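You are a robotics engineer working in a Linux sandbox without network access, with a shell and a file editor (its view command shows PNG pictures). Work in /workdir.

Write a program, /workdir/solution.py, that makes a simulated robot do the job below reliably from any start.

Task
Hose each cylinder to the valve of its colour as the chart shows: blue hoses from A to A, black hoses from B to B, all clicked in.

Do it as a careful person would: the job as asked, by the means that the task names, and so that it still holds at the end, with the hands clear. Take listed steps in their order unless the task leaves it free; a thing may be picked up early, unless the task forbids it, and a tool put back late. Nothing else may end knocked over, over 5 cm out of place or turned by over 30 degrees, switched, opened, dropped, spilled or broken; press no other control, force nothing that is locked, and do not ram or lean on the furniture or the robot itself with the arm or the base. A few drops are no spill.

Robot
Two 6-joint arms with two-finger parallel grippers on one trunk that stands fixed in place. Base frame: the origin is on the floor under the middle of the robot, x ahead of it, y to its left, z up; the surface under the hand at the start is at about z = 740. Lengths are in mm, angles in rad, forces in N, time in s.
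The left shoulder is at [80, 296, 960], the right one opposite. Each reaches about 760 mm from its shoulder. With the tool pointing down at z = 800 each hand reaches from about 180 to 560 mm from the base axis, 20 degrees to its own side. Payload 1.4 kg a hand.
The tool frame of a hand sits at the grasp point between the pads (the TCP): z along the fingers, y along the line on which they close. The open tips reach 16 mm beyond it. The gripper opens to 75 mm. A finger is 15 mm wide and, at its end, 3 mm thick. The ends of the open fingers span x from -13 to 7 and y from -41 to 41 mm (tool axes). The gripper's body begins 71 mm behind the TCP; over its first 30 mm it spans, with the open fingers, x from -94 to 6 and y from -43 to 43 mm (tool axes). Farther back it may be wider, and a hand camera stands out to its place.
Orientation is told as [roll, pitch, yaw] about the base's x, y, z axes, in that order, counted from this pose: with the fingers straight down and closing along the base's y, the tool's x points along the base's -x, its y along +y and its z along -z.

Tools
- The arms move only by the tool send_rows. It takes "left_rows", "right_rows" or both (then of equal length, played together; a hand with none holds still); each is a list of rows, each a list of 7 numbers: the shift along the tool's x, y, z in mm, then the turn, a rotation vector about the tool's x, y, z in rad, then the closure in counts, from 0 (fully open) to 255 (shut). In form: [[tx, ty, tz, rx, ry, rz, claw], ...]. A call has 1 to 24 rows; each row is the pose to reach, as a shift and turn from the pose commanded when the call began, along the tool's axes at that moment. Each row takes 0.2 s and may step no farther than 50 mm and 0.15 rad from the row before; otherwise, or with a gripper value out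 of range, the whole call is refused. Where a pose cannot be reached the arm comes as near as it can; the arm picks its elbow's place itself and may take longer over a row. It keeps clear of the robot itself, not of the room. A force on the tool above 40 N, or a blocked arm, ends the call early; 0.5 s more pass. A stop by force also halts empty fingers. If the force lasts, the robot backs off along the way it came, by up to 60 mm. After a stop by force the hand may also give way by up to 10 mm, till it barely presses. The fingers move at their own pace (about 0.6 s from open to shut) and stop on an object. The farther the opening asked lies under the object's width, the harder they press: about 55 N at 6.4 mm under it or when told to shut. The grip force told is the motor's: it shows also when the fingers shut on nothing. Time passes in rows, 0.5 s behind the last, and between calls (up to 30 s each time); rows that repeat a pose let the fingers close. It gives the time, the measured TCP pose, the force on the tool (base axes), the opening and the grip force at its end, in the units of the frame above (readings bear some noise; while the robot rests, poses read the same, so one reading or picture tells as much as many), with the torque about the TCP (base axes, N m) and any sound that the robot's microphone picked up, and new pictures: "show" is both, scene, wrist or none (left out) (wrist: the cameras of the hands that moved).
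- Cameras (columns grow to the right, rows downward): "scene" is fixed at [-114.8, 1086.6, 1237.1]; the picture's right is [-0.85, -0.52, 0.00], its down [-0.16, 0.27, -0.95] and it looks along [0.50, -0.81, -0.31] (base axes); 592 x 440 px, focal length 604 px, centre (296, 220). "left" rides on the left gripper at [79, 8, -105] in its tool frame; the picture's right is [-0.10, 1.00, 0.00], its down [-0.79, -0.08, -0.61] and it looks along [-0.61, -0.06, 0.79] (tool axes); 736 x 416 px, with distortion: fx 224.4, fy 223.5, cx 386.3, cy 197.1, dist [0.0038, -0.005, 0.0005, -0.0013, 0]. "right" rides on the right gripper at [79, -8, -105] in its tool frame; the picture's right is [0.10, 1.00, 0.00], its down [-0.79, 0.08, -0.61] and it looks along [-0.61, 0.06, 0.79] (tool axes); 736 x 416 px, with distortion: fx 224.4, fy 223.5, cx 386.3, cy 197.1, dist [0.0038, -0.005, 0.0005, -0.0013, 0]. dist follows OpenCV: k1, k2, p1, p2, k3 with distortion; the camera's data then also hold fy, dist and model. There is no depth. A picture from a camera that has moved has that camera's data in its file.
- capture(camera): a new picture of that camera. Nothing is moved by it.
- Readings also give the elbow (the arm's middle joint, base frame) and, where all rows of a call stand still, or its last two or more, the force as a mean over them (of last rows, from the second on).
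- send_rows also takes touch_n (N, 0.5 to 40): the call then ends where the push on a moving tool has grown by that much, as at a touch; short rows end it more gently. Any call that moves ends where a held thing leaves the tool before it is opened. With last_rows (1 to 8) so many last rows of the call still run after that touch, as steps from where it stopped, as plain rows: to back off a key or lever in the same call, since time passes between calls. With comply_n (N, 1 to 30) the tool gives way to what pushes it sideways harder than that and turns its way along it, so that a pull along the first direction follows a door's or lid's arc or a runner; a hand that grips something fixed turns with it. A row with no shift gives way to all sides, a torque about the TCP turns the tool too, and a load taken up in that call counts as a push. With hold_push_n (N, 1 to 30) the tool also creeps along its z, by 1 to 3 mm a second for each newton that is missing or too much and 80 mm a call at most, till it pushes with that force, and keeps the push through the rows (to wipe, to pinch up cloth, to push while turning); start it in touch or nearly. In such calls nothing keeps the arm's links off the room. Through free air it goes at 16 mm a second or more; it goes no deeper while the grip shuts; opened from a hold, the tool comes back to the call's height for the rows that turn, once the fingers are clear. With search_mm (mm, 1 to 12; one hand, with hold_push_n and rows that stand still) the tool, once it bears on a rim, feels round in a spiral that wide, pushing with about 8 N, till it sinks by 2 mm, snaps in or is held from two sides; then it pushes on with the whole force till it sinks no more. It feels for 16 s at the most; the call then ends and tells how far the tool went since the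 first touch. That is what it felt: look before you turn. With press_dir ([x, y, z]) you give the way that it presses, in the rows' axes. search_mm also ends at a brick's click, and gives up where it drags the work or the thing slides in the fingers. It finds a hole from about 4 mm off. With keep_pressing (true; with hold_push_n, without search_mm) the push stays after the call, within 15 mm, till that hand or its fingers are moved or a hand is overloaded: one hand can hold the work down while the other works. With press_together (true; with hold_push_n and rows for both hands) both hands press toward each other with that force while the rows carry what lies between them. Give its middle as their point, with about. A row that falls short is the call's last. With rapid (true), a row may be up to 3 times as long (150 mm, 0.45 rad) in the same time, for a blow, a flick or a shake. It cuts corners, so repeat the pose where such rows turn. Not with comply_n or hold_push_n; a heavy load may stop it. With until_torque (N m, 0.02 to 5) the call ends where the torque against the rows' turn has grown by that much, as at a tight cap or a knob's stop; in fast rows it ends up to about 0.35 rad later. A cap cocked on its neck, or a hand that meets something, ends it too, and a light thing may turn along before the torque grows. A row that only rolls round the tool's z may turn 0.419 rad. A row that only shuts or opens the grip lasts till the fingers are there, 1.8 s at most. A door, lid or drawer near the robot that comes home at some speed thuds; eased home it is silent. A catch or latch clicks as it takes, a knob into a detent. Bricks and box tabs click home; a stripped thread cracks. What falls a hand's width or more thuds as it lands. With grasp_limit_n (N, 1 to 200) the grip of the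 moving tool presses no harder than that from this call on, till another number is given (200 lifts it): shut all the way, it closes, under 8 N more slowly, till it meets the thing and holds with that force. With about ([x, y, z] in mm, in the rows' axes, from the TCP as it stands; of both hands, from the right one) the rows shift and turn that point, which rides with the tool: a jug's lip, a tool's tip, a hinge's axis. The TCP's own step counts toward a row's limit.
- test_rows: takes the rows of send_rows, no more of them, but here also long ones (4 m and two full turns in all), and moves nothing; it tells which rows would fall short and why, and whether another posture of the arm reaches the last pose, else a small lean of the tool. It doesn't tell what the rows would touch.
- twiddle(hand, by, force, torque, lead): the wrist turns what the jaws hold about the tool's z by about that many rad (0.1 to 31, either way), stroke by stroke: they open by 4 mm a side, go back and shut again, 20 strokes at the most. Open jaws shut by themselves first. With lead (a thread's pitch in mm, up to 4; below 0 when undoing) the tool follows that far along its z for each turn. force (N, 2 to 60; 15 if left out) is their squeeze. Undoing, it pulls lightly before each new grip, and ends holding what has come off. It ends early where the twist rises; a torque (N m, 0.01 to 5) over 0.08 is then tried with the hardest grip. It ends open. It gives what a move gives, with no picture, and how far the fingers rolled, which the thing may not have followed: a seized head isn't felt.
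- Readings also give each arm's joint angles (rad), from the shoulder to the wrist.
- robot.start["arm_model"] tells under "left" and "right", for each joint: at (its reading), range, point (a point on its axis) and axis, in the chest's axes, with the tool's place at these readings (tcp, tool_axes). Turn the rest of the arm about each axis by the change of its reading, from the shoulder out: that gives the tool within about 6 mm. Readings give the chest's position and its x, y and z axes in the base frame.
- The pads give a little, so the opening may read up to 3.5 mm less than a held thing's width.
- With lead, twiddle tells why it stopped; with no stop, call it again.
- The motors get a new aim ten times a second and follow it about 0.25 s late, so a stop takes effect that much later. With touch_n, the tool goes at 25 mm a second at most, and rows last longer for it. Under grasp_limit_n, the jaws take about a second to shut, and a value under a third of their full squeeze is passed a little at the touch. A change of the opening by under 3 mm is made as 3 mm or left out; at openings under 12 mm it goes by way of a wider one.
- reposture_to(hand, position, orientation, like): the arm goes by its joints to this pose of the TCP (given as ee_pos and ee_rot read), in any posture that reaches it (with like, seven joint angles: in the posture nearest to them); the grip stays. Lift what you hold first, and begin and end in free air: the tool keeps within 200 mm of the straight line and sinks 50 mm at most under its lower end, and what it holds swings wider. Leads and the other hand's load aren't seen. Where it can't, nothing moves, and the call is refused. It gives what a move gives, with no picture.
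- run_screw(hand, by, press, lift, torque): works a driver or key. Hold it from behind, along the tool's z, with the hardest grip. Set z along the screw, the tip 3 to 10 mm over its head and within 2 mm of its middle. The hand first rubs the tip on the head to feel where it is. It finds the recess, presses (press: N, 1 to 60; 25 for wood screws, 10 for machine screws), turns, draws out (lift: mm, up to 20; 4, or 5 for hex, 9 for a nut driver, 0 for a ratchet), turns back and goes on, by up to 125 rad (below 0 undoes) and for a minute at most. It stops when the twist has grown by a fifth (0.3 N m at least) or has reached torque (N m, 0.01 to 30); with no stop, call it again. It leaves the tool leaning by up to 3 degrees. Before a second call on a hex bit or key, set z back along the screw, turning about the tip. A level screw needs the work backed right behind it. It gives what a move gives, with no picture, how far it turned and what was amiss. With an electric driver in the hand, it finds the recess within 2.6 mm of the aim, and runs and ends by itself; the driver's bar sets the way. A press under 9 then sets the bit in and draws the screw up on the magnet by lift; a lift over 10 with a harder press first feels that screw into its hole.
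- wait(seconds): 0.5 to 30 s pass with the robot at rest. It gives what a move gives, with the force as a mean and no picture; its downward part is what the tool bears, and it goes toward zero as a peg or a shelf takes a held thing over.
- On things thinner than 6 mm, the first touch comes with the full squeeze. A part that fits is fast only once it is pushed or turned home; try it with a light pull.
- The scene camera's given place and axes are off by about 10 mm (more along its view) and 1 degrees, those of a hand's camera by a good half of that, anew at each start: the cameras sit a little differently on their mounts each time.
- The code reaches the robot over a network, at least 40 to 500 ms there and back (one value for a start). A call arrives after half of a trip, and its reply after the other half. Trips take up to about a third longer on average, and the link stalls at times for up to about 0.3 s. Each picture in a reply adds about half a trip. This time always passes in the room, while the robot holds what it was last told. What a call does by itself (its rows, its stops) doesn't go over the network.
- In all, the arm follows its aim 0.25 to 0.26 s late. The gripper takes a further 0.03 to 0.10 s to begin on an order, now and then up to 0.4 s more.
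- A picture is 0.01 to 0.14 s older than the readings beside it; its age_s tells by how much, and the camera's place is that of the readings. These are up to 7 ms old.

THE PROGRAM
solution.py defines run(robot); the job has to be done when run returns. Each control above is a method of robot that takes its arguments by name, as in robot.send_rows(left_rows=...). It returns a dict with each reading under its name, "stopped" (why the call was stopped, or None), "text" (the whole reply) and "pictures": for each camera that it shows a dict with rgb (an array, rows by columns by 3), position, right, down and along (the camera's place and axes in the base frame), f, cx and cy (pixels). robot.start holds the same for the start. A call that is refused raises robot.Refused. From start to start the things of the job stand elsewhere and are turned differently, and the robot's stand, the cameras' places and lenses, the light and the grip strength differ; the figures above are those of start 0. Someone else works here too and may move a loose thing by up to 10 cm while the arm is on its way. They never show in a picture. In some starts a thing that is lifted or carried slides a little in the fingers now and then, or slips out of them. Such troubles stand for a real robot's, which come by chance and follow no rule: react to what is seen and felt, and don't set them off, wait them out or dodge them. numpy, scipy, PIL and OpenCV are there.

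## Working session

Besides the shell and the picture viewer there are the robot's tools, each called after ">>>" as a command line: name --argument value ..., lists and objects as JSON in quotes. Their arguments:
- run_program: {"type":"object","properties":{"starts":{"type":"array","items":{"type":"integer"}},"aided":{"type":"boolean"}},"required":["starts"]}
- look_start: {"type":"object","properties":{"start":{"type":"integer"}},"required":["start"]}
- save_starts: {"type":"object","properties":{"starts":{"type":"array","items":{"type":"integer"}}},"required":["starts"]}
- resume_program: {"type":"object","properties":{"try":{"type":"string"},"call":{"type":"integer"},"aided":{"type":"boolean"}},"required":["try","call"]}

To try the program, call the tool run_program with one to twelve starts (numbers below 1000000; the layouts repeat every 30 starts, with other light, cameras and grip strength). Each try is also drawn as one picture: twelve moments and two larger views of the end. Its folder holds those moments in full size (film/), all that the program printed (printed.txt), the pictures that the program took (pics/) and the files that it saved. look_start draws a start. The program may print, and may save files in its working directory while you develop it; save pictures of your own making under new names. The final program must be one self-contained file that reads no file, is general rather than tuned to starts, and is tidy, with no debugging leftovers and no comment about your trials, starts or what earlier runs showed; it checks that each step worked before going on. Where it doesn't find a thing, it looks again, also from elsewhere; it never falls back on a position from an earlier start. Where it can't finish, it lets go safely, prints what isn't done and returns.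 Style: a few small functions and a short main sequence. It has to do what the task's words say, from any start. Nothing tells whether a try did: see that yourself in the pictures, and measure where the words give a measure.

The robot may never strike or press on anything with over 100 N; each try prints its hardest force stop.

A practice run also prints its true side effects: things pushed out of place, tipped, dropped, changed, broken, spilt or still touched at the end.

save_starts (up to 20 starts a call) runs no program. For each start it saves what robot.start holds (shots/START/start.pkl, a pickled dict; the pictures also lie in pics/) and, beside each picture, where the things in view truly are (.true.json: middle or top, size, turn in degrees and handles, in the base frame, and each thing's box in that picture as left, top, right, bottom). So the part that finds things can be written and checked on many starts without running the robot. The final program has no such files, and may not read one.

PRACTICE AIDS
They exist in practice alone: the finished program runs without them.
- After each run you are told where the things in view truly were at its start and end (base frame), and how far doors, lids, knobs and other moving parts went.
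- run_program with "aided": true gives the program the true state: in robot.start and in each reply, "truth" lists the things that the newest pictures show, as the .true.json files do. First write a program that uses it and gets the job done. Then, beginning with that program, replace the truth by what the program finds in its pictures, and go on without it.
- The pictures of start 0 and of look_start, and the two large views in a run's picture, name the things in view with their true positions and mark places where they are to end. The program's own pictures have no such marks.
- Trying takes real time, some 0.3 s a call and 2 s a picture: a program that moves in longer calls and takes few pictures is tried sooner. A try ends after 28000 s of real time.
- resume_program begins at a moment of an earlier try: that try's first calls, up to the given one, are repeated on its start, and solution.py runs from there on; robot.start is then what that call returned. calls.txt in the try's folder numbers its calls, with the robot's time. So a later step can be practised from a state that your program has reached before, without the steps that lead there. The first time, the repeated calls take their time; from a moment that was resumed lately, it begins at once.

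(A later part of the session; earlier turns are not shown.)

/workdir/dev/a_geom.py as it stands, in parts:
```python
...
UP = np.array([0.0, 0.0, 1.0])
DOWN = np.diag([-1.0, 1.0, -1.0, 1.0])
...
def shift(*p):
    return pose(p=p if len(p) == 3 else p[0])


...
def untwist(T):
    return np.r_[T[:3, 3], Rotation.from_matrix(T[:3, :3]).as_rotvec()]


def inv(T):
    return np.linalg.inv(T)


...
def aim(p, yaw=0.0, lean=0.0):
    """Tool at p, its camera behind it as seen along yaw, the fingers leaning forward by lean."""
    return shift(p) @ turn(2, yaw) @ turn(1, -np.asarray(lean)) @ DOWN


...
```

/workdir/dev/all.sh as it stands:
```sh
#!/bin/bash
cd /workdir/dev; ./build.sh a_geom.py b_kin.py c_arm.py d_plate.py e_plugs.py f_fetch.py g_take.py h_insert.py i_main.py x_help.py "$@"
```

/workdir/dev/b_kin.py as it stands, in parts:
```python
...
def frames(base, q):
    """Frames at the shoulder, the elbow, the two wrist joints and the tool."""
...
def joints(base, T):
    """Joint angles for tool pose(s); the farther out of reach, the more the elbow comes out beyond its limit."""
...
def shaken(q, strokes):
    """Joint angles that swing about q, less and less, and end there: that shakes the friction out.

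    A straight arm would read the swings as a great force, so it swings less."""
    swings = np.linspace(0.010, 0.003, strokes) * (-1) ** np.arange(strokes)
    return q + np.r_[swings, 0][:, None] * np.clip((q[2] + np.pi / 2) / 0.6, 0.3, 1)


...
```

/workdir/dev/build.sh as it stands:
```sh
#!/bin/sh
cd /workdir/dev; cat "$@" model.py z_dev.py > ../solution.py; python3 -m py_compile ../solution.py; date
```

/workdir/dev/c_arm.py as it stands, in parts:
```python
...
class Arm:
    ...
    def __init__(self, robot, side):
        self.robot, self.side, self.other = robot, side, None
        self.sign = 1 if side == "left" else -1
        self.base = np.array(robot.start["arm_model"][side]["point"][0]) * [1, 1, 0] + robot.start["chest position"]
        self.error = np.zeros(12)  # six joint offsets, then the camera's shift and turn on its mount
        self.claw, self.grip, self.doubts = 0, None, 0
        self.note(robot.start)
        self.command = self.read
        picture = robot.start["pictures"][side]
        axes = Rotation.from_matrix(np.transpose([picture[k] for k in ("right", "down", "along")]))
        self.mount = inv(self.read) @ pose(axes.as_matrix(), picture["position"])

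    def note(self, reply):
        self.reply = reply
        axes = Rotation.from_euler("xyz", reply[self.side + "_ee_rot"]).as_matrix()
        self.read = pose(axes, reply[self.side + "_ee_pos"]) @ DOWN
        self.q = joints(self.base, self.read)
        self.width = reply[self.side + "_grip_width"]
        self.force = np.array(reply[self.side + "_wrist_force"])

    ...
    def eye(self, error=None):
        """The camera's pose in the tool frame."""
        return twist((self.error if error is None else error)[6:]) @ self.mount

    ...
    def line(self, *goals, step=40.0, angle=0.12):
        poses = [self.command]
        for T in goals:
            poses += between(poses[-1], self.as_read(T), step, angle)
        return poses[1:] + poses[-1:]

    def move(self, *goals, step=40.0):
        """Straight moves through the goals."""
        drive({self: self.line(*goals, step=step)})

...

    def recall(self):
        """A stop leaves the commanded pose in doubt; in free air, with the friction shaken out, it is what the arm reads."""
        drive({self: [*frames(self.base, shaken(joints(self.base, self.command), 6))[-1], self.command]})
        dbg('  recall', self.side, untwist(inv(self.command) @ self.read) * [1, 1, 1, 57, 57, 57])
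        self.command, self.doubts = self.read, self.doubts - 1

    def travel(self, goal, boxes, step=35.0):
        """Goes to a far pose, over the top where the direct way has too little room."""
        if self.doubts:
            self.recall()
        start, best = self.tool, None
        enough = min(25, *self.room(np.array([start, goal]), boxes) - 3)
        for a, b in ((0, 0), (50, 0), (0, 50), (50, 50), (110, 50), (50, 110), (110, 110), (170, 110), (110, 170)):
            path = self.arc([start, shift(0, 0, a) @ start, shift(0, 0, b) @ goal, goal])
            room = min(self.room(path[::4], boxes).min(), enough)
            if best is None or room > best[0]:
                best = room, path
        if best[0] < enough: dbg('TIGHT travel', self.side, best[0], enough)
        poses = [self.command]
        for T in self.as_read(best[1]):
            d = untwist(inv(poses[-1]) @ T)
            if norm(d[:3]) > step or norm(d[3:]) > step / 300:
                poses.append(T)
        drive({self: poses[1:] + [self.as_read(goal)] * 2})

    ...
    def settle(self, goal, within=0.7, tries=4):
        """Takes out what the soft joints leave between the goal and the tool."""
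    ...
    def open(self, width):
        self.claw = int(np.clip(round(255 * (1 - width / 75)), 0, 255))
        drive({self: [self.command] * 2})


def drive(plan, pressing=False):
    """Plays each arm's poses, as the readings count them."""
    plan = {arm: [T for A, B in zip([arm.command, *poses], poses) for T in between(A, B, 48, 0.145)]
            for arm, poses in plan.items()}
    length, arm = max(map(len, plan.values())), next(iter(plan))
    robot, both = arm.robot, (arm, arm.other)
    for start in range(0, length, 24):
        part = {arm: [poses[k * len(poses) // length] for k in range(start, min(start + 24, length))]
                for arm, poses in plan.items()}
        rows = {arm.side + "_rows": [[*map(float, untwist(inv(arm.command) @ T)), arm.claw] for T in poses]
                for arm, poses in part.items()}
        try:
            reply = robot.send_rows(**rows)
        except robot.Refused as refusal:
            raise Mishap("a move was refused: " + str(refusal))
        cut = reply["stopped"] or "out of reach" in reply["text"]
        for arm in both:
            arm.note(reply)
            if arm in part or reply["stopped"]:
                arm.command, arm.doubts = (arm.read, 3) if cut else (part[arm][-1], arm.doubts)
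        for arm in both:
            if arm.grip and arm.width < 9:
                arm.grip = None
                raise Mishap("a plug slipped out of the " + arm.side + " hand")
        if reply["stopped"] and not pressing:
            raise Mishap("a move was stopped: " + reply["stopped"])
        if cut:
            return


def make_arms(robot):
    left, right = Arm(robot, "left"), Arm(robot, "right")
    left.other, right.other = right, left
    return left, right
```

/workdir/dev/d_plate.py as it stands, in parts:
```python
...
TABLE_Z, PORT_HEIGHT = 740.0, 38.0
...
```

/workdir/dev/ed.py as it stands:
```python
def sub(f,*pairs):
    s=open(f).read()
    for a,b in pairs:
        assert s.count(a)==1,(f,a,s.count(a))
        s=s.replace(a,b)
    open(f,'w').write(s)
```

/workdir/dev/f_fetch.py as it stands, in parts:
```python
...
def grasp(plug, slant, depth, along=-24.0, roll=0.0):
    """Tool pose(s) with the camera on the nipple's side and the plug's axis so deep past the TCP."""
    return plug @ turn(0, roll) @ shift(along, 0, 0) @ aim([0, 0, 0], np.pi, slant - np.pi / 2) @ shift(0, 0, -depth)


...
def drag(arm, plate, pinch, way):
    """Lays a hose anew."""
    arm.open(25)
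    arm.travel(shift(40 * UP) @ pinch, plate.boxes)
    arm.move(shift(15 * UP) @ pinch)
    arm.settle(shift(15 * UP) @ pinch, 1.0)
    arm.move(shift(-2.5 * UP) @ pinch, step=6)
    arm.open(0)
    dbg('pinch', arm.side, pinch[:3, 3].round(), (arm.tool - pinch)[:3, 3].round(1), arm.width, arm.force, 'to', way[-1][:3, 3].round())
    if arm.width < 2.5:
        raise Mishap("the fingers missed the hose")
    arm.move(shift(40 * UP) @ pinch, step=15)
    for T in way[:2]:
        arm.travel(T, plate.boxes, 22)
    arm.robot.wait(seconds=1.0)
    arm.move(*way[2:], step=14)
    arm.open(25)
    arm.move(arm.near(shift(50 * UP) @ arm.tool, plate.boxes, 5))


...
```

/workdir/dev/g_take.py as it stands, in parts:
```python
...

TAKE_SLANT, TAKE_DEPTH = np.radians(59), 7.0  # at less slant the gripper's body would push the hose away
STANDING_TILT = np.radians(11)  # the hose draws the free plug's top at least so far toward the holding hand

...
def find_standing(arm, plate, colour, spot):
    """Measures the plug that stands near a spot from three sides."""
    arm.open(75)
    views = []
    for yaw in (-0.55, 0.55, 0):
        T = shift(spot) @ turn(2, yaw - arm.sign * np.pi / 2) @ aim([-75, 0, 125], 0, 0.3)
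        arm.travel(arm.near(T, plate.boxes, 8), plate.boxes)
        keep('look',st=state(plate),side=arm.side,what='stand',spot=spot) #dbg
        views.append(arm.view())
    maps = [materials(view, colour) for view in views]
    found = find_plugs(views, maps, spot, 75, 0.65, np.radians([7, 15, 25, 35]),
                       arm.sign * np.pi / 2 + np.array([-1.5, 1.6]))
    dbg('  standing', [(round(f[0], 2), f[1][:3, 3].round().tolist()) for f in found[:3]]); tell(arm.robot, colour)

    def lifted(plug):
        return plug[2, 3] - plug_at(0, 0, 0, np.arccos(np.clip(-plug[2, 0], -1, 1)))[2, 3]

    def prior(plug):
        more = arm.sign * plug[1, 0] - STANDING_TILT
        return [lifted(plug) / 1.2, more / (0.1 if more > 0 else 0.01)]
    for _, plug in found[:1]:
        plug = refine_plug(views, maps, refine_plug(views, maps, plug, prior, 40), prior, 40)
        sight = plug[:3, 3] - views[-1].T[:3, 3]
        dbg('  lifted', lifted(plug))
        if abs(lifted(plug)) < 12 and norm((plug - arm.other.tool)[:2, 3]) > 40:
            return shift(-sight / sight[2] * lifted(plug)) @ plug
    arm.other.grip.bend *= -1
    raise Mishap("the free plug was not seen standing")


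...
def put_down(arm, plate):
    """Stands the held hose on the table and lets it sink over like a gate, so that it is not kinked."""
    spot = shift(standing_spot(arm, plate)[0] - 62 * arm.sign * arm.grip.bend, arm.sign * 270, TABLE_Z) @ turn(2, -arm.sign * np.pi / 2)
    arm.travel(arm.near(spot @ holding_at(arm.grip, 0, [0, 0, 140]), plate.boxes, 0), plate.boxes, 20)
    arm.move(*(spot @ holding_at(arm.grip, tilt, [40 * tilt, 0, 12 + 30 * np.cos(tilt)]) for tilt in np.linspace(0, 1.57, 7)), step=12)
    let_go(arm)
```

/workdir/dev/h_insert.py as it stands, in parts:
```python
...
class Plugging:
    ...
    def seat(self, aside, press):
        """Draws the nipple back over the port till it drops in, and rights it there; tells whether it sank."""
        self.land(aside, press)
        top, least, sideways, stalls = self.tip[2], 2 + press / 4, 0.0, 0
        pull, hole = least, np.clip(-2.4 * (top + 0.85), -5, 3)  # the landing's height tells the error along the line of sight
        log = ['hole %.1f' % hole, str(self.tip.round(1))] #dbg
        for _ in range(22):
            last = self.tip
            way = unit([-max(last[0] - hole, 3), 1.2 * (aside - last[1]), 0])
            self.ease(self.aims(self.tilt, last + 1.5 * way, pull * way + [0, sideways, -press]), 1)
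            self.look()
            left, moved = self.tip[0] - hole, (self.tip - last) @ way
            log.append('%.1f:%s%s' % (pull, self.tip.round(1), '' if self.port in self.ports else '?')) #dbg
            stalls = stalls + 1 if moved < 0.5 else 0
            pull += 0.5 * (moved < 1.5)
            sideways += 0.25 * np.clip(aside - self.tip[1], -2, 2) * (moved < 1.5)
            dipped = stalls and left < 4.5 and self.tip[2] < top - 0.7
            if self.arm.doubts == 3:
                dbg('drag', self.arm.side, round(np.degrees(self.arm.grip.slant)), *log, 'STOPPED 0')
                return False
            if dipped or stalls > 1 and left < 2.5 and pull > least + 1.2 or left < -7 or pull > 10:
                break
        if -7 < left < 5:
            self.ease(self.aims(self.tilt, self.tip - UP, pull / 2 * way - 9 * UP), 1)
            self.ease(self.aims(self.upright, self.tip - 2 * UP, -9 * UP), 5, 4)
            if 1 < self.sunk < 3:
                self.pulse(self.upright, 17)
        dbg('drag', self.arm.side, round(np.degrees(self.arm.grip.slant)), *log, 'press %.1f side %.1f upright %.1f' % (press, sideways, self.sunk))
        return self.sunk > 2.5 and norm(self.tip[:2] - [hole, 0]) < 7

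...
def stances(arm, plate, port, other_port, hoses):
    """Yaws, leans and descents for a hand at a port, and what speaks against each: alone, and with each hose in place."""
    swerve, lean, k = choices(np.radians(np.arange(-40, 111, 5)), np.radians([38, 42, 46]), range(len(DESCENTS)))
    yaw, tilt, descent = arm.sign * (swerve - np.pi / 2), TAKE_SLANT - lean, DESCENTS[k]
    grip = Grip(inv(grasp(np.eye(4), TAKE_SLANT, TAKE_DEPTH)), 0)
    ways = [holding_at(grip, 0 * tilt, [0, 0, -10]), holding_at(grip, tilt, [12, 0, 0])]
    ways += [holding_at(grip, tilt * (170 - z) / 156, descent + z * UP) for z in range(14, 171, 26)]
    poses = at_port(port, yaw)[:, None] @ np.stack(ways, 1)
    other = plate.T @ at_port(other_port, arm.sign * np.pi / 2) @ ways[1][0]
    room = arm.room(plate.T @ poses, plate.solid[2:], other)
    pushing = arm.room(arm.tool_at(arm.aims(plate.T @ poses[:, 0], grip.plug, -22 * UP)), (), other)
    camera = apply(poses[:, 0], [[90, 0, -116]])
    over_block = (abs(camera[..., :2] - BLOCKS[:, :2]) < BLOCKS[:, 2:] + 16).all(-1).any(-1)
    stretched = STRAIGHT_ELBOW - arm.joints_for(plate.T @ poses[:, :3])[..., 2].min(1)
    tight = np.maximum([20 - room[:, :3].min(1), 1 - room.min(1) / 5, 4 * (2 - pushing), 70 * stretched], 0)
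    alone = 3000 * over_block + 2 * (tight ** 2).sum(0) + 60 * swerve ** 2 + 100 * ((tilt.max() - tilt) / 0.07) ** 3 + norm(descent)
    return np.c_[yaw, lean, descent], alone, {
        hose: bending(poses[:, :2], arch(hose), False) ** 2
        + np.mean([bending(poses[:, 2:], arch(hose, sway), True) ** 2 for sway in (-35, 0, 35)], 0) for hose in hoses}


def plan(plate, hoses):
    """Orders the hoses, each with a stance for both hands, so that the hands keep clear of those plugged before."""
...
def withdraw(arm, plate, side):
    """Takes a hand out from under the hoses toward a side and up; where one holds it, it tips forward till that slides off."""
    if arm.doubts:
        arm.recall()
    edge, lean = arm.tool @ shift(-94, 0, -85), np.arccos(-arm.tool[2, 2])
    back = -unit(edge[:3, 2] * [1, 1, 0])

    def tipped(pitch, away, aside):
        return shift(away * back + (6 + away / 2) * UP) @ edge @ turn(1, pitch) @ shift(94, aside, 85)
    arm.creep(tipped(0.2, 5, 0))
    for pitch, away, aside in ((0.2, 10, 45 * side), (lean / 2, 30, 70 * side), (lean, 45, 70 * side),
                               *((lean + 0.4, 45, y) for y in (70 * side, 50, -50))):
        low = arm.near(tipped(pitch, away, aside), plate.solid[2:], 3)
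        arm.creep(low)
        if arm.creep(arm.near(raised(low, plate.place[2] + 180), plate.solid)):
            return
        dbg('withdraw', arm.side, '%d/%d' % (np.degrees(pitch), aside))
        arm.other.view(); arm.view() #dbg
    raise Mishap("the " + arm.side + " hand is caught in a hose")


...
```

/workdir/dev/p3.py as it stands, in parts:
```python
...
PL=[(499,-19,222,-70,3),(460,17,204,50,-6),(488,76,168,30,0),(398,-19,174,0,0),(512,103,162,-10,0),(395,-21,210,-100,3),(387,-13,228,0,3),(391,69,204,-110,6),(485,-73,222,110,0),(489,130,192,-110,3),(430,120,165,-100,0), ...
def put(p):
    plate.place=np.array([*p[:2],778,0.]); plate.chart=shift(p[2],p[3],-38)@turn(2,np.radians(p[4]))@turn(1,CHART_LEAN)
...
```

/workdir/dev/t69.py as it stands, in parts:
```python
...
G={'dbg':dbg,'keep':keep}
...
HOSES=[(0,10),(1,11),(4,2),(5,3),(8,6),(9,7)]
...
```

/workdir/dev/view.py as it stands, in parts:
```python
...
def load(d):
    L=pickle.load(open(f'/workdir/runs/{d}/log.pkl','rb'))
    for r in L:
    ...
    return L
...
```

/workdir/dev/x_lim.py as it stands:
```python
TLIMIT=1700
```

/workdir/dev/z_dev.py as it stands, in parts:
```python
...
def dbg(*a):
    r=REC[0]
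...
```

View /workdir/v/m.png

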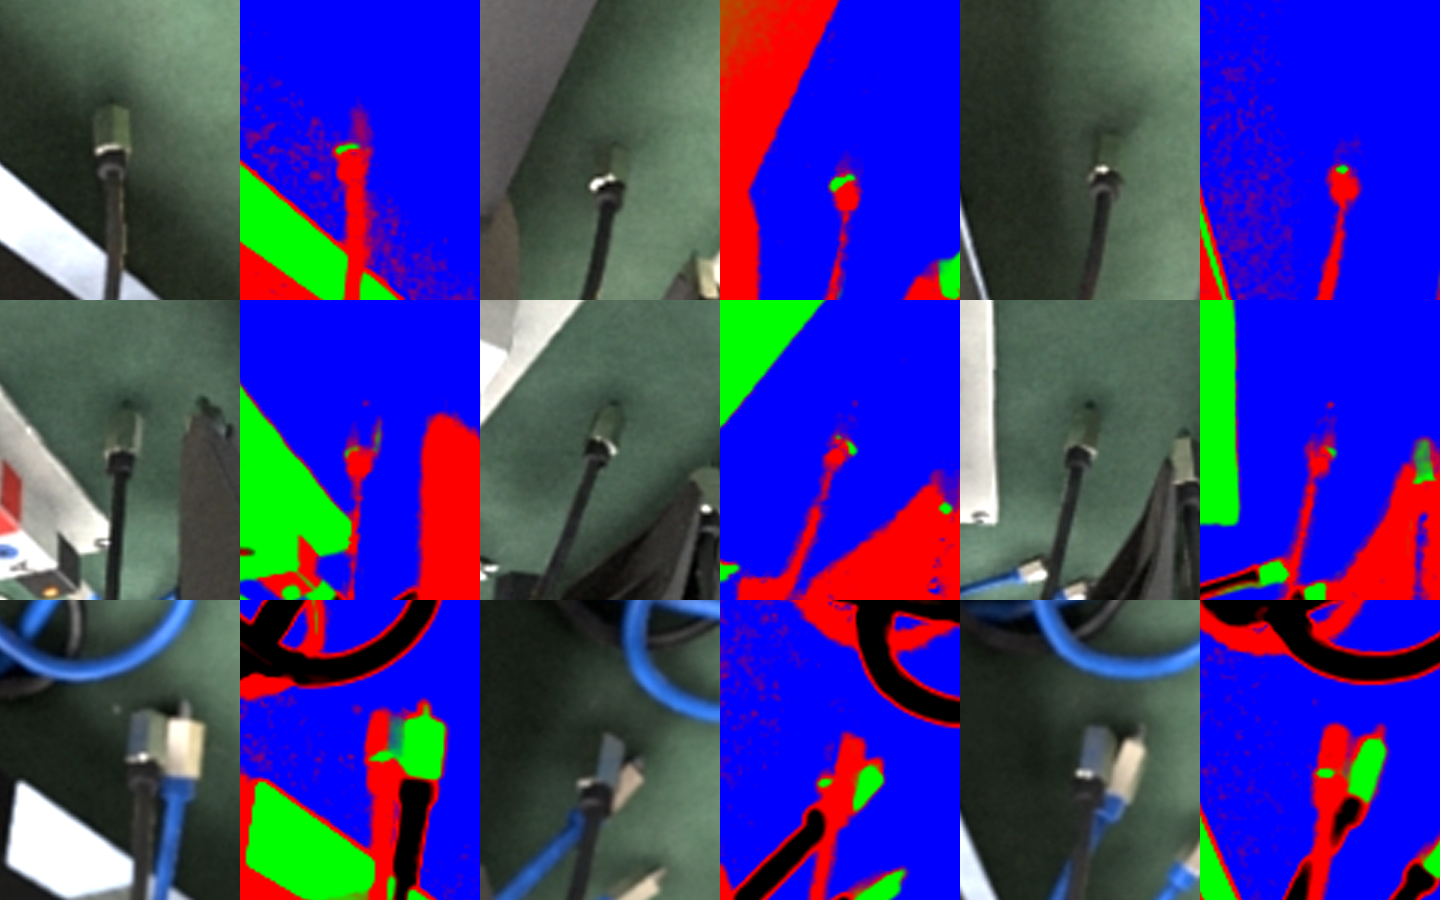

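```bash
cd /workdir/dev; sed -i 's/spot, 75, 0.65,/spot, 75, 0.6,/' g_take.py; grep -n "0.6," g_take.py; grep -h " pinch " /workdir/runs/053_*/notes.txt | awk '{print $(NF-3)}' >/dev/null; for s in 113 120 121 123 124 127 130 133 136 137 71 92; do grep " pinch " /workdir/runs/053_start$s/notes.txt | sed -E "s/ +/ /g; s/\[ /[/g; s/\. / /g; s/\.\]/]/g; s/^/$s /" | cut -c1-110; done; cat t88.py | head -40
```

```text
42:    found = find_plugs(views, maps, spot, 75, 0.6, np.radians([7, 15, 25, 35]),
113 [176 267s] pinch left [351 277 756] [1.4 1 -0.7] 4.3 [-0.7 0.5 1.6] to [393 482 766]
113 [197 305s] pinch left [389 481 756] [0.8 0.6 -0.5] 4.2 [-1.2 -0.8 0 ] to [346 272 766]
113 [460 668s] pinch left [404 326 756] [0.2 1.2 -0.9] 4.5 [-0.7 -0.2 -0.3] to [346 432 766]
113 [481 705s] pinch left [343 431 756] [1.7 2.2 -0.7] 4.4 [-0.3 -0.1 1.2] to [393 242 766]
113 [622 906s] pinch right [714 -390 754] [2.9 0.3 2.6] 4.5 [-0.9 0.4 -0.3] to [319 -429 764]
113 [784 1141s] pinch left [681 265 755] [2 0.5 2.3] 4.6 [0 0.3 1.5] to [429 433 765]
120 [294 398s] pinch right [277 -312 756] [-0.1 -2 -0.2] 4.7 [0.6 -0.8 3 ] to [381 -527 766]
120 [433 588s] pinch left [582 477 756] [-0.3 -0.3 -0.4] 4.7 [-2.8 0.3 1 ] to [351 447 766]
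120 [572 777s] pinch right [669 -357 755] [2.2 0.3 3.9] 3.9 [-2.1 0.4 0.6] to [321 -447 765]
120 [713 966s] pinch left [540 470 756] [-0.2 -0.3 -0.9] 5.1 [0.2 -0.4 0.1] to [351 447 766]
121 [428 659s] pinch left [363 280 756] [0.4 -0.2 -0.6] 4.2 [0.4 0.1 1.1] to [368 524 766]
121 [690 1062s] pinch right [234 -289 756] [1.6 0 1.5] 5.0 [0.8 0 4 ] to [349 -468 766]
121 [711 1106s] pinch right [319 -484 756] [0.6 -3.1 2.1] 4.6 [0.5 -0.5 3.2] to [252 -402 766]
123 [170 281s] pinch left [346 254 756] [1.2 -0.6 -0.6] 4.5 [-0.4 -0.2 0.5] to [321 487 766]
123 [191 321s] pinch left [318 488 756] [0.6 2.2 0.2] 4.5 [0.1 -0.2 0.8] to [316 272 766]
123 [453 717s] pinch left [574 460 756] [2 0.4 2 ] 4.5 [-0.3 -1 -0.1] to [312 442 766]
123 [584 927s] pinch right [612 -435 756] [2 -1.2 1.1] 4.5 [-1.4 0.9 0.7] to [346 -432 766]
124 [508 813s] pinch right [713 -376 754] [4 -2.6 8.7] 0.0 [-0.2 0 1 ] to [346 -432 764]
124 [524 845s] pinch right [700 -369 754] [1.6 -1 3.5] 4.7 [-2.6 0.5 0.7] to [332 -434 764]
127 [291 471s] pinch right [472 -471 756] [-0.6 0.4 0.1] 4.6 [-1 0.2 -0.1] to [346 -472 766]
127 [396 706s] pinch right [241 -53 756] [-0.8 0 0.5] 4.1 [-1 -0.8 0 ] to [330 -432 766]
127 [491 928s] pinch right [252 -62 756] [-0.1 0.4 0.3] 4.9 [-1.1 -0.2 1.7] to [292 -421 766]
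127 [513 980s] pinch right [331 -437 756] [0.7 0.2 -1.2] 4.1 [0.2 -0.3 2.5] to [351 -447 766]
127 [840 1489s] pinch left [511 334 756] [0.3 0.1 0.5] 5.2 [-0.8 0.1 1.3] to [346 432 766]
127 [992 1727s] pinch right [411 -387 756] [0.5 0.7 -0.1] 4.9 [0.8 -0.1 0.7] to [321 -447 766]
130 [172 256s] pinch left [341 389 756] [1.3 0.7 -0.9] 4.8 [0.8 0.1 0.9] to [333 522 766]
130 [561 795s] pinch left [623 359 756] [4.5 -0.7 6.3] 0.0 [0.2 0.2 1.2] to [436 432 766]
130 [579 820s] pinch left [609 361 756] [2.5 0.8 2.9] 4.4 [0.3 0.1 1 ] to [422 434 766]
130 [719 1012s] pinch right [229 -426 756] [-0 -0.8 2.8] 4.8 [0.3 1.2 2.7] to [411 -454 766]
130 [743 1055s] pinch right [395 -485 756] [0.9 -1.8 2.5] 4.8 [0.8 0.5 1.6] to [333 -402 766]
133 [534 794s] pinch right [701 -391 754] [2.2 -0.4 4 ] 4.7 [-2.8 0.9 1.2] to [339 -433 764]
133 [696 1051s] pinch left [615 401 756] [1 -0.1 1.7] 4.7 [-1.9 0.3 1.3] to [381 447 766]
136 [59 123s] pinch right [305 -251 756] [0.2 0.1 -1.1] 4.6 [-0.9 0.5 0.7] to [298 -419 766]
136 [83 171s] pinch right [316 -343 756] [1.3 -0.3 -1.5] 5.1 [0 0.5 0.5] to [436 -472 766]
136 [309 641s] pinch right [195 -62 756] [4.3 -0.1 39.2] 0.0 [-0.6 -1.3 -0.3] to [438 -383 766]
136 [328 681s] pinch right [239 -51 756] [-0.2 0.1 15.3] 0.0 [-0.1 -0.3 -0.2] to [390 -392 766]
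136 [349 726s] pinch right [249 -61 756] [-1 -0.1 -0.3] 4.8 [0.3 -0.3 1.7] to [386 -387 766]
136 [371 778s] pinch right [325 -474 756] [-0.4 -0.3 -1.6] 4.8 [-0.4 -0.1 0.9] to [453 -362 766]
136 [466 993s] pinch right [217 -41 756] [1 -0.4 2.5] 4.5 [-1.6 -3.7 3 ] to [339 -513 766]
136 [606 1222s] pinch left [318 499 756] [1.1 -0 0.1] 5.0 [0.6 0.3 0.8] to [333 402 766]
136 [630 1264s] pinch left [328 404 756] [1.9 -0.1 -1.4] 4.6 [0.8 0.5 0.8] to [316 552 766]
136 [961 1834s] pinch right [418 -410 756] [0.6 -0.3 -1.4] 4.6 [-1.3 0.2 0.4] to [278 -288 766]
137 [518 806s] pinch right [460 -379 756] [1.7 0.7 -0.3] 4.3 [-0.3 0.8 0.7] to [321 -447 766]
137 [784 1209s] pinch right [573 -454 756] [2.9 -0.6 1.6] 4.6 [-1.2 0.9 0.9] to [406 -432 766]
137 [930 1432s] pinch left [636 434 756] [4.6 0.6 7.7] 0.0 [0.2 -0.1 0.9] to [319 410 766]
137 [948 1461s] pinch left [678 462 754] [2.6 1.3 2.3] 4.3 [-1.1 0.5 0.3] to [351 447 764]
71 [147 305s] pinch right [245 -405 756] [1.5 -0.9 0.4] 4.7 [-0.8 -0.5 2.9] to [326 -561 766]
71 [431 782s] pinch left [344 236 756] [3 -0.8 -0.4] 4.3 [0.4 -0.5 0.2] to [381 487 766]
71 [515 960s] pinch left [198 165 756] [-4.1 -0.4 6.8] 5.0 [0.7 2.1 7.3] to [407 341 766]
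71 [539 1010s] pinch left [240 70 756] [-7 3.7 6.7] 0.0 [-0.4 4 9 ] to [268 419 766]
71 [553 1031s] pinch left [421 419 756] [0.8 -0.6 -1.1] 4.3 [0.1 -0.3 0.6] to [278 488 766]
71 [637 1200s] pinch left [215 90 756] [3 -1.1 7.4] 4.7 [-1.4 1.7 8.9] to [386 372 766]
71 [660 1244s] pinch left [440 420 756] [2.8 -0.5 0.9] 5.0 [0 -0.2 0.9] to [316 472 766]
71 [741 1415s] pinch right [305 -462 756] [0.2 -0.6 -1.2] 4.7 [0.9 -0.4 2.5] to [333 -402 766]
71 [840 1620s] pinch right [237 -11 756] [3.3 3.5 3.1] 0.0 [0.2 0.2 0.2] to [381 -447 766]
71 [857 1655s] pinch right [222 -115 756] [-8.8 -2.3 8.3] 0.0 [-2.6 -5.1 20.1] to [386 -372 766]
71 [877 1691s] pinch right [221 -166 756] [2 2 -0.1] 4.3 [-0.4 -0.6 0.7] to [283 -317 766]
92 [279 415s] pinch right [248 -361 756] [1.6 -0.4 0.1] 4.7 [1.2 0 3.7] to [379 -468 766]
92 [300 456s] pinch right [466 -497 756] [2.2 -1.2 1.1] 4.3 [1 -1.2 1.9] to [259 -482 766]
92 [580 843s] pinch left [240 358 756] [0.6 -0.3 0.1] 4.3 [-0.9 0.3 3.9] to [456 399 766]
92 [601 881s] pinch left [460 428 756] [1.6 -2.5 2.6] 5.4 [0.7 -0.4 4.2] to [346 432 766]
92 [737 1079s] pinch right [358 -481 756] [2.2 -1.8 1.9] 4.7 [1.2 -0.3 3 ] to [252 -482 766]
# crossed hoses at each pinch: alone pattern
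from t42 import *
import re,glob
ims=[]
for s in sys.argv[2:]:
    d='%s_start%s'%(sys.argv[1],s); L,arms,plate=setup(d); caps=[]
    for l in open('/workdir/runs/'+d+'/notes.txt'):
        m=re.match(r'\[(\d+) \d+s\] (.*)',l)
        if not m: continue
        w=m[2].split()
        if w[0]=='STEP': col='blue' if 'blue' in l else 'black'; caps=[]
        if w[0]=='plug' and int(m[1]) not in caps: caps.append(int(m[1]))
        if w[0]=='pinch':
            p=np.array(re.search(r'\[(.*?)\]',m[2])[1].split(),float); H=[]
            for n in caps:
                arm,v=view_at(L,arms,n); lk=Look(v,col,arm.tool[:3,3]+[100,0,0],280)
                lk.hoses=[Lying(lk,q) for q in lk.plugs]; H+=[(h,v,n) for h in lk.hoses]
            H=[x for x in H if x[0].whole and norm(x[0].points[:,:2]-p[:2]).min()<6]
            if not H: continue
            h,v,n=min(H,key=lambda x:x[0].cost); k=norm(h.points[:,:2]-p[:2]).argmin()
            pat=''.join('P' if i==k else 's' if a and h.shared()[i] else '.' if a else 'x' for i,a in enumerate(h.alone))
            if h.shared().any(): print(s,m[1],n,pat,w[-9:-8] and re.search(r'\] (\d\.\d) ',m[2])[1],flush=True)
            if h.crossed:
                im=np.ascontiguousarray(np.uint8(v.rgb)[...,::-1]); px=v.project(h.points); c=np.int32(np.clip(px.mean(0),[130,110],[606,306]))
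                im=cv2.resize(im[c[1]-110:c[1]+110,c[0]-130:c[0]+130],None,fx=1.4,fy=1.4); px=(px-c+[130,110])*1.4
                for i,(q,a) in enumerate(zip(px,h.alone)): cv2.circle(im,tuple(np.int32(q)),5 if i==k else 1,(0,255,255) if a else (0,0,255),1)
                cv2.putText(im,'%s:%s'%(s,m[1]),(5,15),0,0.5,(0,255,255),1); ims.append(im)
mont(ims[:16],'/workdir/v/m.png',4)
```

```bash
cd /workdir/dev; cat > x_rep.py <<'E'


def run(robot):
    left, right = make_arms(robot)
    a = left
    def show(tag): print(tag, 't %.1f' % a.reply['t'], untwist(inv(a.command) @ a.read).round(3) * [1, 1, 1, 57, 57, 57], a.reply['stopped'])
    def shake():
        drive({a: [*frames(a.base, shaken(joints(a.base, a.command), 6))[-1], a.command]})
    def repost(T):
        rot = Rotation.from_matrix((T @ DOWN)[:3, :3]).as_euler("xyz")
        try:
            r = robot.reposture_to(hand="left", position=T[:3, 3].tolist(), orientation=rot.tolist(), like=a.reply["left_joint angles"])
        except robot.Refused as e:
            print('refused', e); return
        a.note(r); a.command = T
        print('   ', [l for l in r['text'].split('\n') if not l.startswith(('left_', 'right_', 'chest', 't:', 'left joints', 'right joints'))])
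    a.claw = 255
    T = aim([300, 60, 850], -1.3, 0.7)
    a.travel(T, []); shake(); show('free')
    for k in range(2):
        drive({a: a.line(aim([300, 60, 660], -1.3, 0.7), step=10) + [aim([300, 60, 660], -1.3, 0.7)] * 3}, pressing=True); show('pressed')
        if k:
            repost(a.read); show('repost in contact')
        a.move(T); shake(); show('after lift')
        repost(a.read); show('repost'); shake(); show('shaken')
        a.move(shift(20, 10, 10) @ T); shake(); show('moved')
        repost(T); show('repost far'); shake(); show('shaken')
E
./build.sh a_geom.py b_kin.py c_arm.py x_rep.py
```

```text
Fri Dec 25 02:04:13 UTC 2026
```

>>> run_program --starts '[113]' --aided true

```text
start 113: the program ran to its end; ended at 40 s after 21 calls; force stops 2, the hardest at 48 N; side effects: none; picture: runs/054_start113/film.png
truly, at the start (base frame, mm): blue air hose middle [365.0, 203.0, 744.0]; blue hose plug middle [331.0, 106.0, 746.0], turned -2.0 degrees; blue hose plug middle [393.0, 104.0, 746.0], turned -2.0 degrees; blue air hose middle [449.0, 257.0, 744.0]; blue hose plug middle [463.0, 155.0, 746.0], turned 25.0 degrees; blue hose plug middle [519.0, 181.0, 746.0], turned 25.0 degrees; blue air hose middle [686.0, 190.0, 744.0]; blue hose plug middle [632.0, 108.0, 746.0], turned -24.0 degrees; blue hose plug middle [689.0, 83.0, 746.0], turned -24.0 degrees; black air hose middle [391.0, -450.0, 744.0]; black hose plug middle [360.0, -352.0, 746.0], turned 0.0 degrees; black hose plug middle [422.0, -352.0, 746.0], turned 0.0 degrees; black air hose middle [504.0, -419.0, 744.0]; black hose plug middle [479.0, -318.0, 746.0], turned -4.0 degrees; black hose plug middle [541.0, -322.0, 746.0], turned -4.0 degrees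; black air hose middle [729.0, -327.0, 744.0]
truly, at the end (base frame, mm): blue air hose middle [365.0, 203.0, 744.0]; blue hose plug middle [331.0, 106.0, 746.0], turned -2.0 degrees; blue hose plug middle [393.0, 104.0, 746.0], turned -2.0 degrees; blue air hose middle [449.0, 257.0, 744.0]; blue hose plug middle [463.0, 155.0, 746.0], turned 25.0 degrees; blue hose plug middle [519.0, 181.0, 746.0], turned 25.0 degrees; blue air hose middle [686.0, 190.0, 744.0]; blue hose plug middle [632.0, 108.0, 746.0], turned -24.0 degrees; blue hose plug middle [689.0, 83.0, 746.0], turned -24.0 degrees; black air hose middle [391.0, -450.0, 744.0]; black hose plug middle [360.0, -352.0, 746.0], turned 0.0 degrees; black hose plug middle [422.0, -352.0, 746.0], turned 0.0 degrees; black air hose middle [504.0, -419.0, 744.0]; black hose plug middle [479.0, -318.0, 746.0], turned -4.0 degrees; black hose plug middle [541.0, -322.0, 746.0], turned -4.0 degrees; black air hose middle [729.0, -327.0, 744.0]
free t 5.7 [ 0.769  0.3    0.398 -0.057 -0.    -0.   ] None
pressed t 9.0 [ 0.  0.  0. -0.  0.  0.] stopped in row 13 (left hand): the force on the tool passed its limit at 48 N (the readings are from after the stop); the commanded pose is now the measured one
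after lift t 12.7 [-0.166  3.506  3.408 -1.767  0.228  1.425] None
    ['stops so far: 1, the hardest at 48 N']
repost t 13.6 [ 0.277  0.046  0.032 -0.    -0.     0.057] None
shaken t 15.8 [ 0.441  0.034 -0.758 -0.     0.    -0.   ] None
moved t 19.2 [-0.62   0.444  0.261 -0.057 -0.114  0.114] None
    ['stops so far: 1, the hardest at 48 N']
repost far t 20.1 [ 2.192 -0.214  0.899  0.456  0.399 -0.171] None
shaken t 22.3 [0.124 0.701 0.288 0.057 0.171 0.171] None
pressed t 25.6 [ 0. -0. -0.  0. -0. -0.] stopped in row 13 (left hand): the force on the tool passed its limit at 44 N (the readings are from after the stop); the commanded pose is now the measured one
    ['stops so far: 2, the hardest at 48 N']
repost in contact t 26.5 [-0.284  0.102 -0.423 -0.114 -0.    -0.171] None
after lift t 30.2 [ 0.198 -0.953 -0.82   0.171  0.171  0.228] None
    ['stops so far: 2, the hardest at 48 N']
repost t 31.1 [ 0.075 -0.123  0.198 -0.     0.     0.   ] None
shaken t 33.3 [ 0.967  0.184  0.103 -0.     0.114 -0.   ] None
moved t 36.6 [ 1.054 -0.059  0.42  -0.171  0.    -0.057] None
    ['stops so far: 2, the hardest at 48 N']
repost far t 37.6 [ 1.071  0.396  0.798  0.114  0.285 -0.228] None
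shaken t 39.8 [ 0.357  0.257 -0.432 -0.     0.114 -0.228] None
```

```bash
cd /workdir/dev; cat > e2.py <<'E'
from ed import sub
sub('c_arm.py',
("self.claw, self.grip, self.doubts = 0, None, 0","self.claw, self.grip = 0, None"),
('''    def recall(self):
        """A stop leaves the commanded pose in doubt; in free air, with the friction shaken out, it is what the arm reads."""
        drive({self: [*frames(self.base, shaken(joints(self.base, self.command), 6))[-1], self.command]})
        dbg('  recall', self.side, untwist(inv(self.command) @ self.read) * [1, 1, 1, 57, 57, 57])
        self.command, self.doubts = self.read, self.doubts - 1
''','''    def stay(self):
        """A move that is cut short leaves the commanded pose in doubt; this sets it to what the arm reads."""
        position, orientation, like = (self.reply[self.side + name] for name in ("_ee_pos", "_ee_rot", "_joint angles"))
        self.command = self.read
        with suppress(self.robot.Refused):
            self.robot.reposture_to(hand=self.side, position=position, orientation=orientation, like=like)
            dbg('  stay', self.side) #dbg
'''),
('''        if self.doubts:
            self.recall()
''',''),
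('''            if arm in part or reply["stopped"]:
                arm.command, arm.doubts = (arm.read, 3) if cut else (part[arm][-1], arm.doubts)
''','''            if reply["stopped"] or cut and arm in part:
                arm.stay()
            elif arm in part:
                arm.command = part[arm][-1]
'''))
sub('a_geom.py',("import re\n","import re\nfrom contextlib import suppress\n"))
sub('h_insert.py',('''    if arm.doubts:
        arm.recall()
''',''),
('''            if self.arm.doubts == 3:
                dbg('drag', self.arm.side, round(np.degrees(self.arm.grip.slant)), *log, 'STOPPED 0')
                return False
''',''))
sub('f_fetch.py',('''    arm.move(shift(-2.5 * UP) @ pinch, step=6)
''','''    arm.move(shift(-2.5 * UP) @ pinch, step=6)
    arm.settle(pinch, 4.0, 2)
'''))
sub('g_take.py',("arm.sign * 270, TABLE_Z)","arm.sign * 350, TABLE_Z)"))
E
python3 e2.py; grep -n "doubts\|recall" [a-i]_*.py; cat p3.py; cat > p5.py <<'E'
from p3 import *
for p in PL:
    put(p); G['dbg']=lambda *a:print(p[:3],*a[1:]); plan(plate,HOSES)
E
python3 p5.py; ./all.sh x_lim.py
```

```text
from t69 import *
import time
PL=[(499,-19,222,-70,3),(460,17,204,50,-6),(488,76,168,30,0),(398,-19,174,0,0),(512,103,162,-10,0),(395,-21,210,-100,3),(387,-13,228,0,3),(391,69,204,-110,6),(485,-73,222,110,0),(489,130,192,-110,3),(430,120,165,-100,0),(430,-70,165,0,-5)]
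def put(p):
    plate.place=np.array([*p[:2],778,0.]); plate.chart=shift(p[2],p[3],-38)@turn(2,np.radians(p[4]))@turn(1,CHART_LEAN)
if __name__=='__main__':
  for p in PL:
    put(p); print(p[:3],end=' '); t=time.time(); plan(plate,HOSES)
  print(time.time()-t); put(PL[1])
  U=[(9,7),(8,6),(5,3),(0,10),(1,11),(4,2)]
  for port,yaw,before in((6,65,U[:1]),(5,-100,U[:2]),(5,-90,U[:2]),(10,80,U[:3]),(1,-40,U[:4]),(1,-60,U[:4]),(1,-5,U[:4]),(4,-55,U[:5]),(2,55,U[:5]),(9,-70,U[1:5]),(5,-90,[U[i] for i in(0,1,3,4)])):
            h=[h for h in U if port in h][0]; k=h.index(port); s,a,w=stances(arms[k],plate,port,h[1-k],U); i=np.argmin(abs(s-[np.radians(yaw),0.66,0,0,0]).sum(1)); print('   old',port,yaw,[int(w[h][i]) for h in before],end=';')
(499, -19, 222) 9,7 0@-85/0@90 | 8,6 11@-65/328@15[-45,0] | 5,3 115@-65[-30,-30]/0@90 | 4,2 48@-55/300@60[0,32] | 0,10 34@-85/325@80[-30,-30] | 1,11 280@-35[-30,-30]/1@80 |
(460, 17, 204) 9,7 0@-90/0@90 | 8,6 11@-65/328@15[-45,0] | 5,3 115@-65[-30,-30]/0@90 | 4,2 48@-55/300@60[0,32] | 0,10 34@-85/305@80[0,-32] | 1,11 294@-40[-30,-30]/1@80 |
(488, 76, 168) 9,7 0@-90/0@90 | 8,6 11@-65/328@15[-45,0] | 5,3 115@-65[-30,-30]/0@90 | 4,2 48@-55/300@60[0,32] | 0,10 34@-85/537@80*[-30,-30] | 1,11 280@-35[-30,-30]/1@80 |
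(398, -19, 174) 9,7 0@-90/0@90 | 8,6 11@-65/345@50[-30,30] | 5,3 115@-65[-30,-30]/0@90 | 4,2 48@-55/344@65[0,32] | 0,10 34@-85/305@80[0,-32] | 1,11 716@-65*[-30,-30]/1@80 |
(512, 103, 162) 0,10 0@-90/896@15* | 9,7 43@-65[0,32]/0@90 | 8,6 11@-65/355@30*[-45,0] | 5,3 702@-80*[-45,0]/0@90 | 4,2 90@-55[-30,30]/300@60[0,32] | 1,11 280@-35[-30,-30]/7@70 |
(395, -21, 210) 9,7 0@-90/0@90 | 8,6 11@-65/345@50[-30,30] | 5,3 115@-65[-30,-30]/0@90 | 4,2 48@-55/344@65[0,32] | 0,10 34@-85/305@80[0,-32] | 1,11 716@-65*[-30,-30]/1@80 |
(387, -13, 228) 9,7 0@-90/0@90 | 8,6 11@-65/345@50[-30,30] | 5,3 115@-65[-30,-30]/0@90 | 4,2 48@-55/784@65[0,32] | 0,10 34@-85/305@80[0,-32] | 1,11 1039@-70[-30,-30]/1@80 |
(391, 69, 204) 9,7 0@-90/0@90 | 8,6 11@-65/342@35[-30,30] | 5,3 115@-65[-30,-30]/0@90 | 4,2 48@-55/344@65[0,32] | 0,10 34@-85/305@80[0,-32] | 1,11 716@-65*[-30,-30]/1@80 |
(485, -73, 222) 9,7 0@-85/0@90 | 8,6 11@-65/328@15[-45,0] | 5,3 115@-65[-30,-30]/0@90 | 4,2 48@-55/300@60[0,32] | 0,10 34@-85/305@80[0,-32] | 1,11 280@-35[-30,-30]/1@80 |
(489, 130, 192) 0,10 0@-85/903@15* | 9,7 43@-65[0,32]/0@90 | 8,6 11@-65/355@30*[-45,0] | 5,3 702@-80*[-45,0]/0@90 | 4,2 90@-55[-30,30]/300@60[0,32] | 1,11 280@-35[-30,-30]/1@80 |
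(430, 120, 165) 9,7 0@-90/0@90 | 8,6 11@-65/328@15[-45,0] | 5,3 115@-65[-30,-30]/0@90 | 0,10 0@-85/325@80[-30,-30] | 1,11 429@-55[-30,-30]/1@80 | 4,2 90@-55[-30,30]/371@55[-30,30] |
(430, -70, 165) 9,7 0@-90/0@90 | 8,6 11@-65/328@15[-45,0] | 5,3 115@-65[-30,-30]/0@90 | 4,2 47@-115[0,-32]/300@60[0,32] | 0,10 34@-85/305@80[0,-32] | 1,11 382@-50[-30,-30]/1@80 |
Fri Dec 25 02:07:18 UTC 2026
```

```bash
cd /workdir/dev; python3 - <<'E'
from ed import sub
sub('h_insert.py',("grasp(np.eye(4), TAKE_SLANT, TAKE_DEPTH)","grasp(np.eye(4), TAKE_SLANT, HELD_DEPTH)"))
sub('g_take.py',("TAKE_SLANT, TAKE_DEPTH = np.radians(59), 7.0  # at less slant the gripper's body would push the hose away\n","TAKE_SLANT = np.radians(59)  # at less slant the gripper's body would push the hose away\nTAKE_DEPTH, HELD_DEPTH = 7.0, 10.0  # a standing plug gives way a little toward the fingertips\n"))
E
python3 p5.py; ./all.sh x_lim.py; python3 - <<'E'
import json,glob,os
for d in sorted(glob.glob('/workdir/shots/*'),key=lambda d:int(os.path.basename(d))):
    fs=glob.glob(d+'/**/*scene*.true.json',recursive=True)
    if not fs: continue
    T=json.load(open(fs[0])); T=T if isinstance(T,list) else T.get('things',T)
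    n=int(os.path.basename(d))
    if n==0: print({t['name'] for t in T})
E
grep -H " plate " /workdir/runs/0[45]*/notes.txt | sed -E 's/.*start([0-9]+).*plate \[ *([0-9]+)\.[0-9]* +(-?[0-9]+).*/\1 \2 \3/' | awk '{a[$1%30]=$2","$3} END{for(k=0;k<30;k++) printf "%d:%s ",k,a[k]}'
```

```text
(499, -19, 222) 9,7 0@-85/0@90 | 8,6 11@-65/294@55[-30,30] | 5,3 112@-80[-30,-30]/0@90 | 0,10 0@-90/325@80[-30,-30] | 1,11 223@-35[-30,-30]/1@80 | 4,2 86@-55[-30,30]/318@35[-30,30] |
(460, 17, 204) 9,7 0@-90/0@90 | 8,6 11@-65/294@55[-30,30] | 5,3 112@-80[-30,-30]/0@90 | 0,10 0@-90/305@80[0,-32] | 1,11 324@-50[-30,-30]/1@80 | 4,2 86@-55[-30,30]/318@35[-30,30] |
(488, 76, 168) 9,7 0@-90/0@90 | 8,6 11@-65/294@55[-30,30] | 5,3 112@-80[-30,-30]/0@90 | 0,10 0@-90/506@80*[-30,-30] | 1,11 223@-35[-30,-30]/1@80 | 4,2 86@-55[-30,30]/318@35[-30,30] |
(398, -19, 174) 9,7 0@-90/0@90 | 8,6 11@-65/294@55[-30,30] | 5,3 112@-80[-30,-30]/0@90 | 4,2 42@-55/344@65[0,32] | 0,10 23@-90/305@80[0,-32] | 1,11 614@-65*[-30,-30]/1@80 |
(512, 103, 162) 0,10 0@-90/556@20* | 9,7 43@-65[0,32]/0@90 | 8,6 11@-65/309@55[-30,30] | 5,3 626@-85*[-45,0]/0@90 | 1,11 223@-35[-30,-30]/7@70 | 4,2 86@-55[-30,30]/318@35[-30,30] |
(395, -21, 210) 9,7 0@-90/0@90 | 8,6 11@-65/294@55[-30,30] | 5,3 112@-80[-30,-30]/0@90 | 4,2 42@-55/344@65[0,32] | 0,10 23@-90/305@80[0,-32] | 1,11 614@-65*[-30,-30]/1@80 |
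(387, -13, 228) 9,7 0@-90/0@90 | 8,6 11@-65/294@55[-30,30] | 5,3 112@-80[-30,-30]/0@90 | 4,2 42@-55/1019@70[0,32] | 0,10 23@-90/305@80[0,-32] | 1,11 1037@-70[-30,-30]/1@80 |
(391, 69, 204) 9,7 0@-90/0@90 | 8,6 11@-65/294@55[-30,30] | 5,3 112@-80[-30,-30]/0@90 | 4,2 42@-55/344@65[0,32] | 0,10 23@-90/305@80[0,-32] | 1,11 614@-65*[-30,-30]/1@80 |
(485, -73, 222) 9,7 0@-85/0@90 | 8,6 11@-65/294@55[-30,30] | 5,3 112@-80[-30,-30]/0@90 | 0,10 0@-90/305@80[0,-32] | 1,11 223@-35[-30,-30]/1@80 | 4,2 86@-55[-30,30]/318@35[-30,30] |
(489, 130, 192) 0,10 0@-85/631@20* | 9,7 43@-65[0,32]/0@90 | 8,6 11@-65/309@55[-30,30] | 1,11 223@-35[-30,-30]/1@80 | 5,3 626@-85*[-45,0]/0@90 | 4,2 86@-55[-30,30]/318@35[-30,30] |
(430, 120, 165) 9,7 0@-90/0@90 | 8,6 11@-65/294@55[-30,30] | 5,3 112@-80[-30,-30]/0@90 | 0,10 0@-85/325@80[-30,-30] | 1,11 429@-55[-30,-30]/1@80 | 4,2 86@-55[-30,30]/355@55[-30,30] |
(430, -70, 165) 9,7 0@-90/0@90 | 8,6 11@-65/294@55[-30,30] | 5,3 112@-80[-30,-30]/0@90 | 4,2 42@-55/294@55[-30,30] | 0,10 23@-90/305@80[0,-32] | 1,11 382@-50[-30,-30]/1@80 |
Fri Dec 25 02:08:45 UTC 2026
{'black air hose', 'black hose plug', 'blue air hose', 'blue hose plug'}
0:495,27 1:450,-34 2:397,-19 3:456,-13 4:495,16 5:488,75 6:459,16 7:403,-13 8:391,69 9:498,-18 10:398,-25 11:386,-12 12:489,130 13:492,18 14:395,-20 15:493,-17 16:412,68 17:489,29 18: 19:498,-23 20: 21:511,104 22: 23:485,-72 24: 25: 26: 27: 28: 29: 
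```

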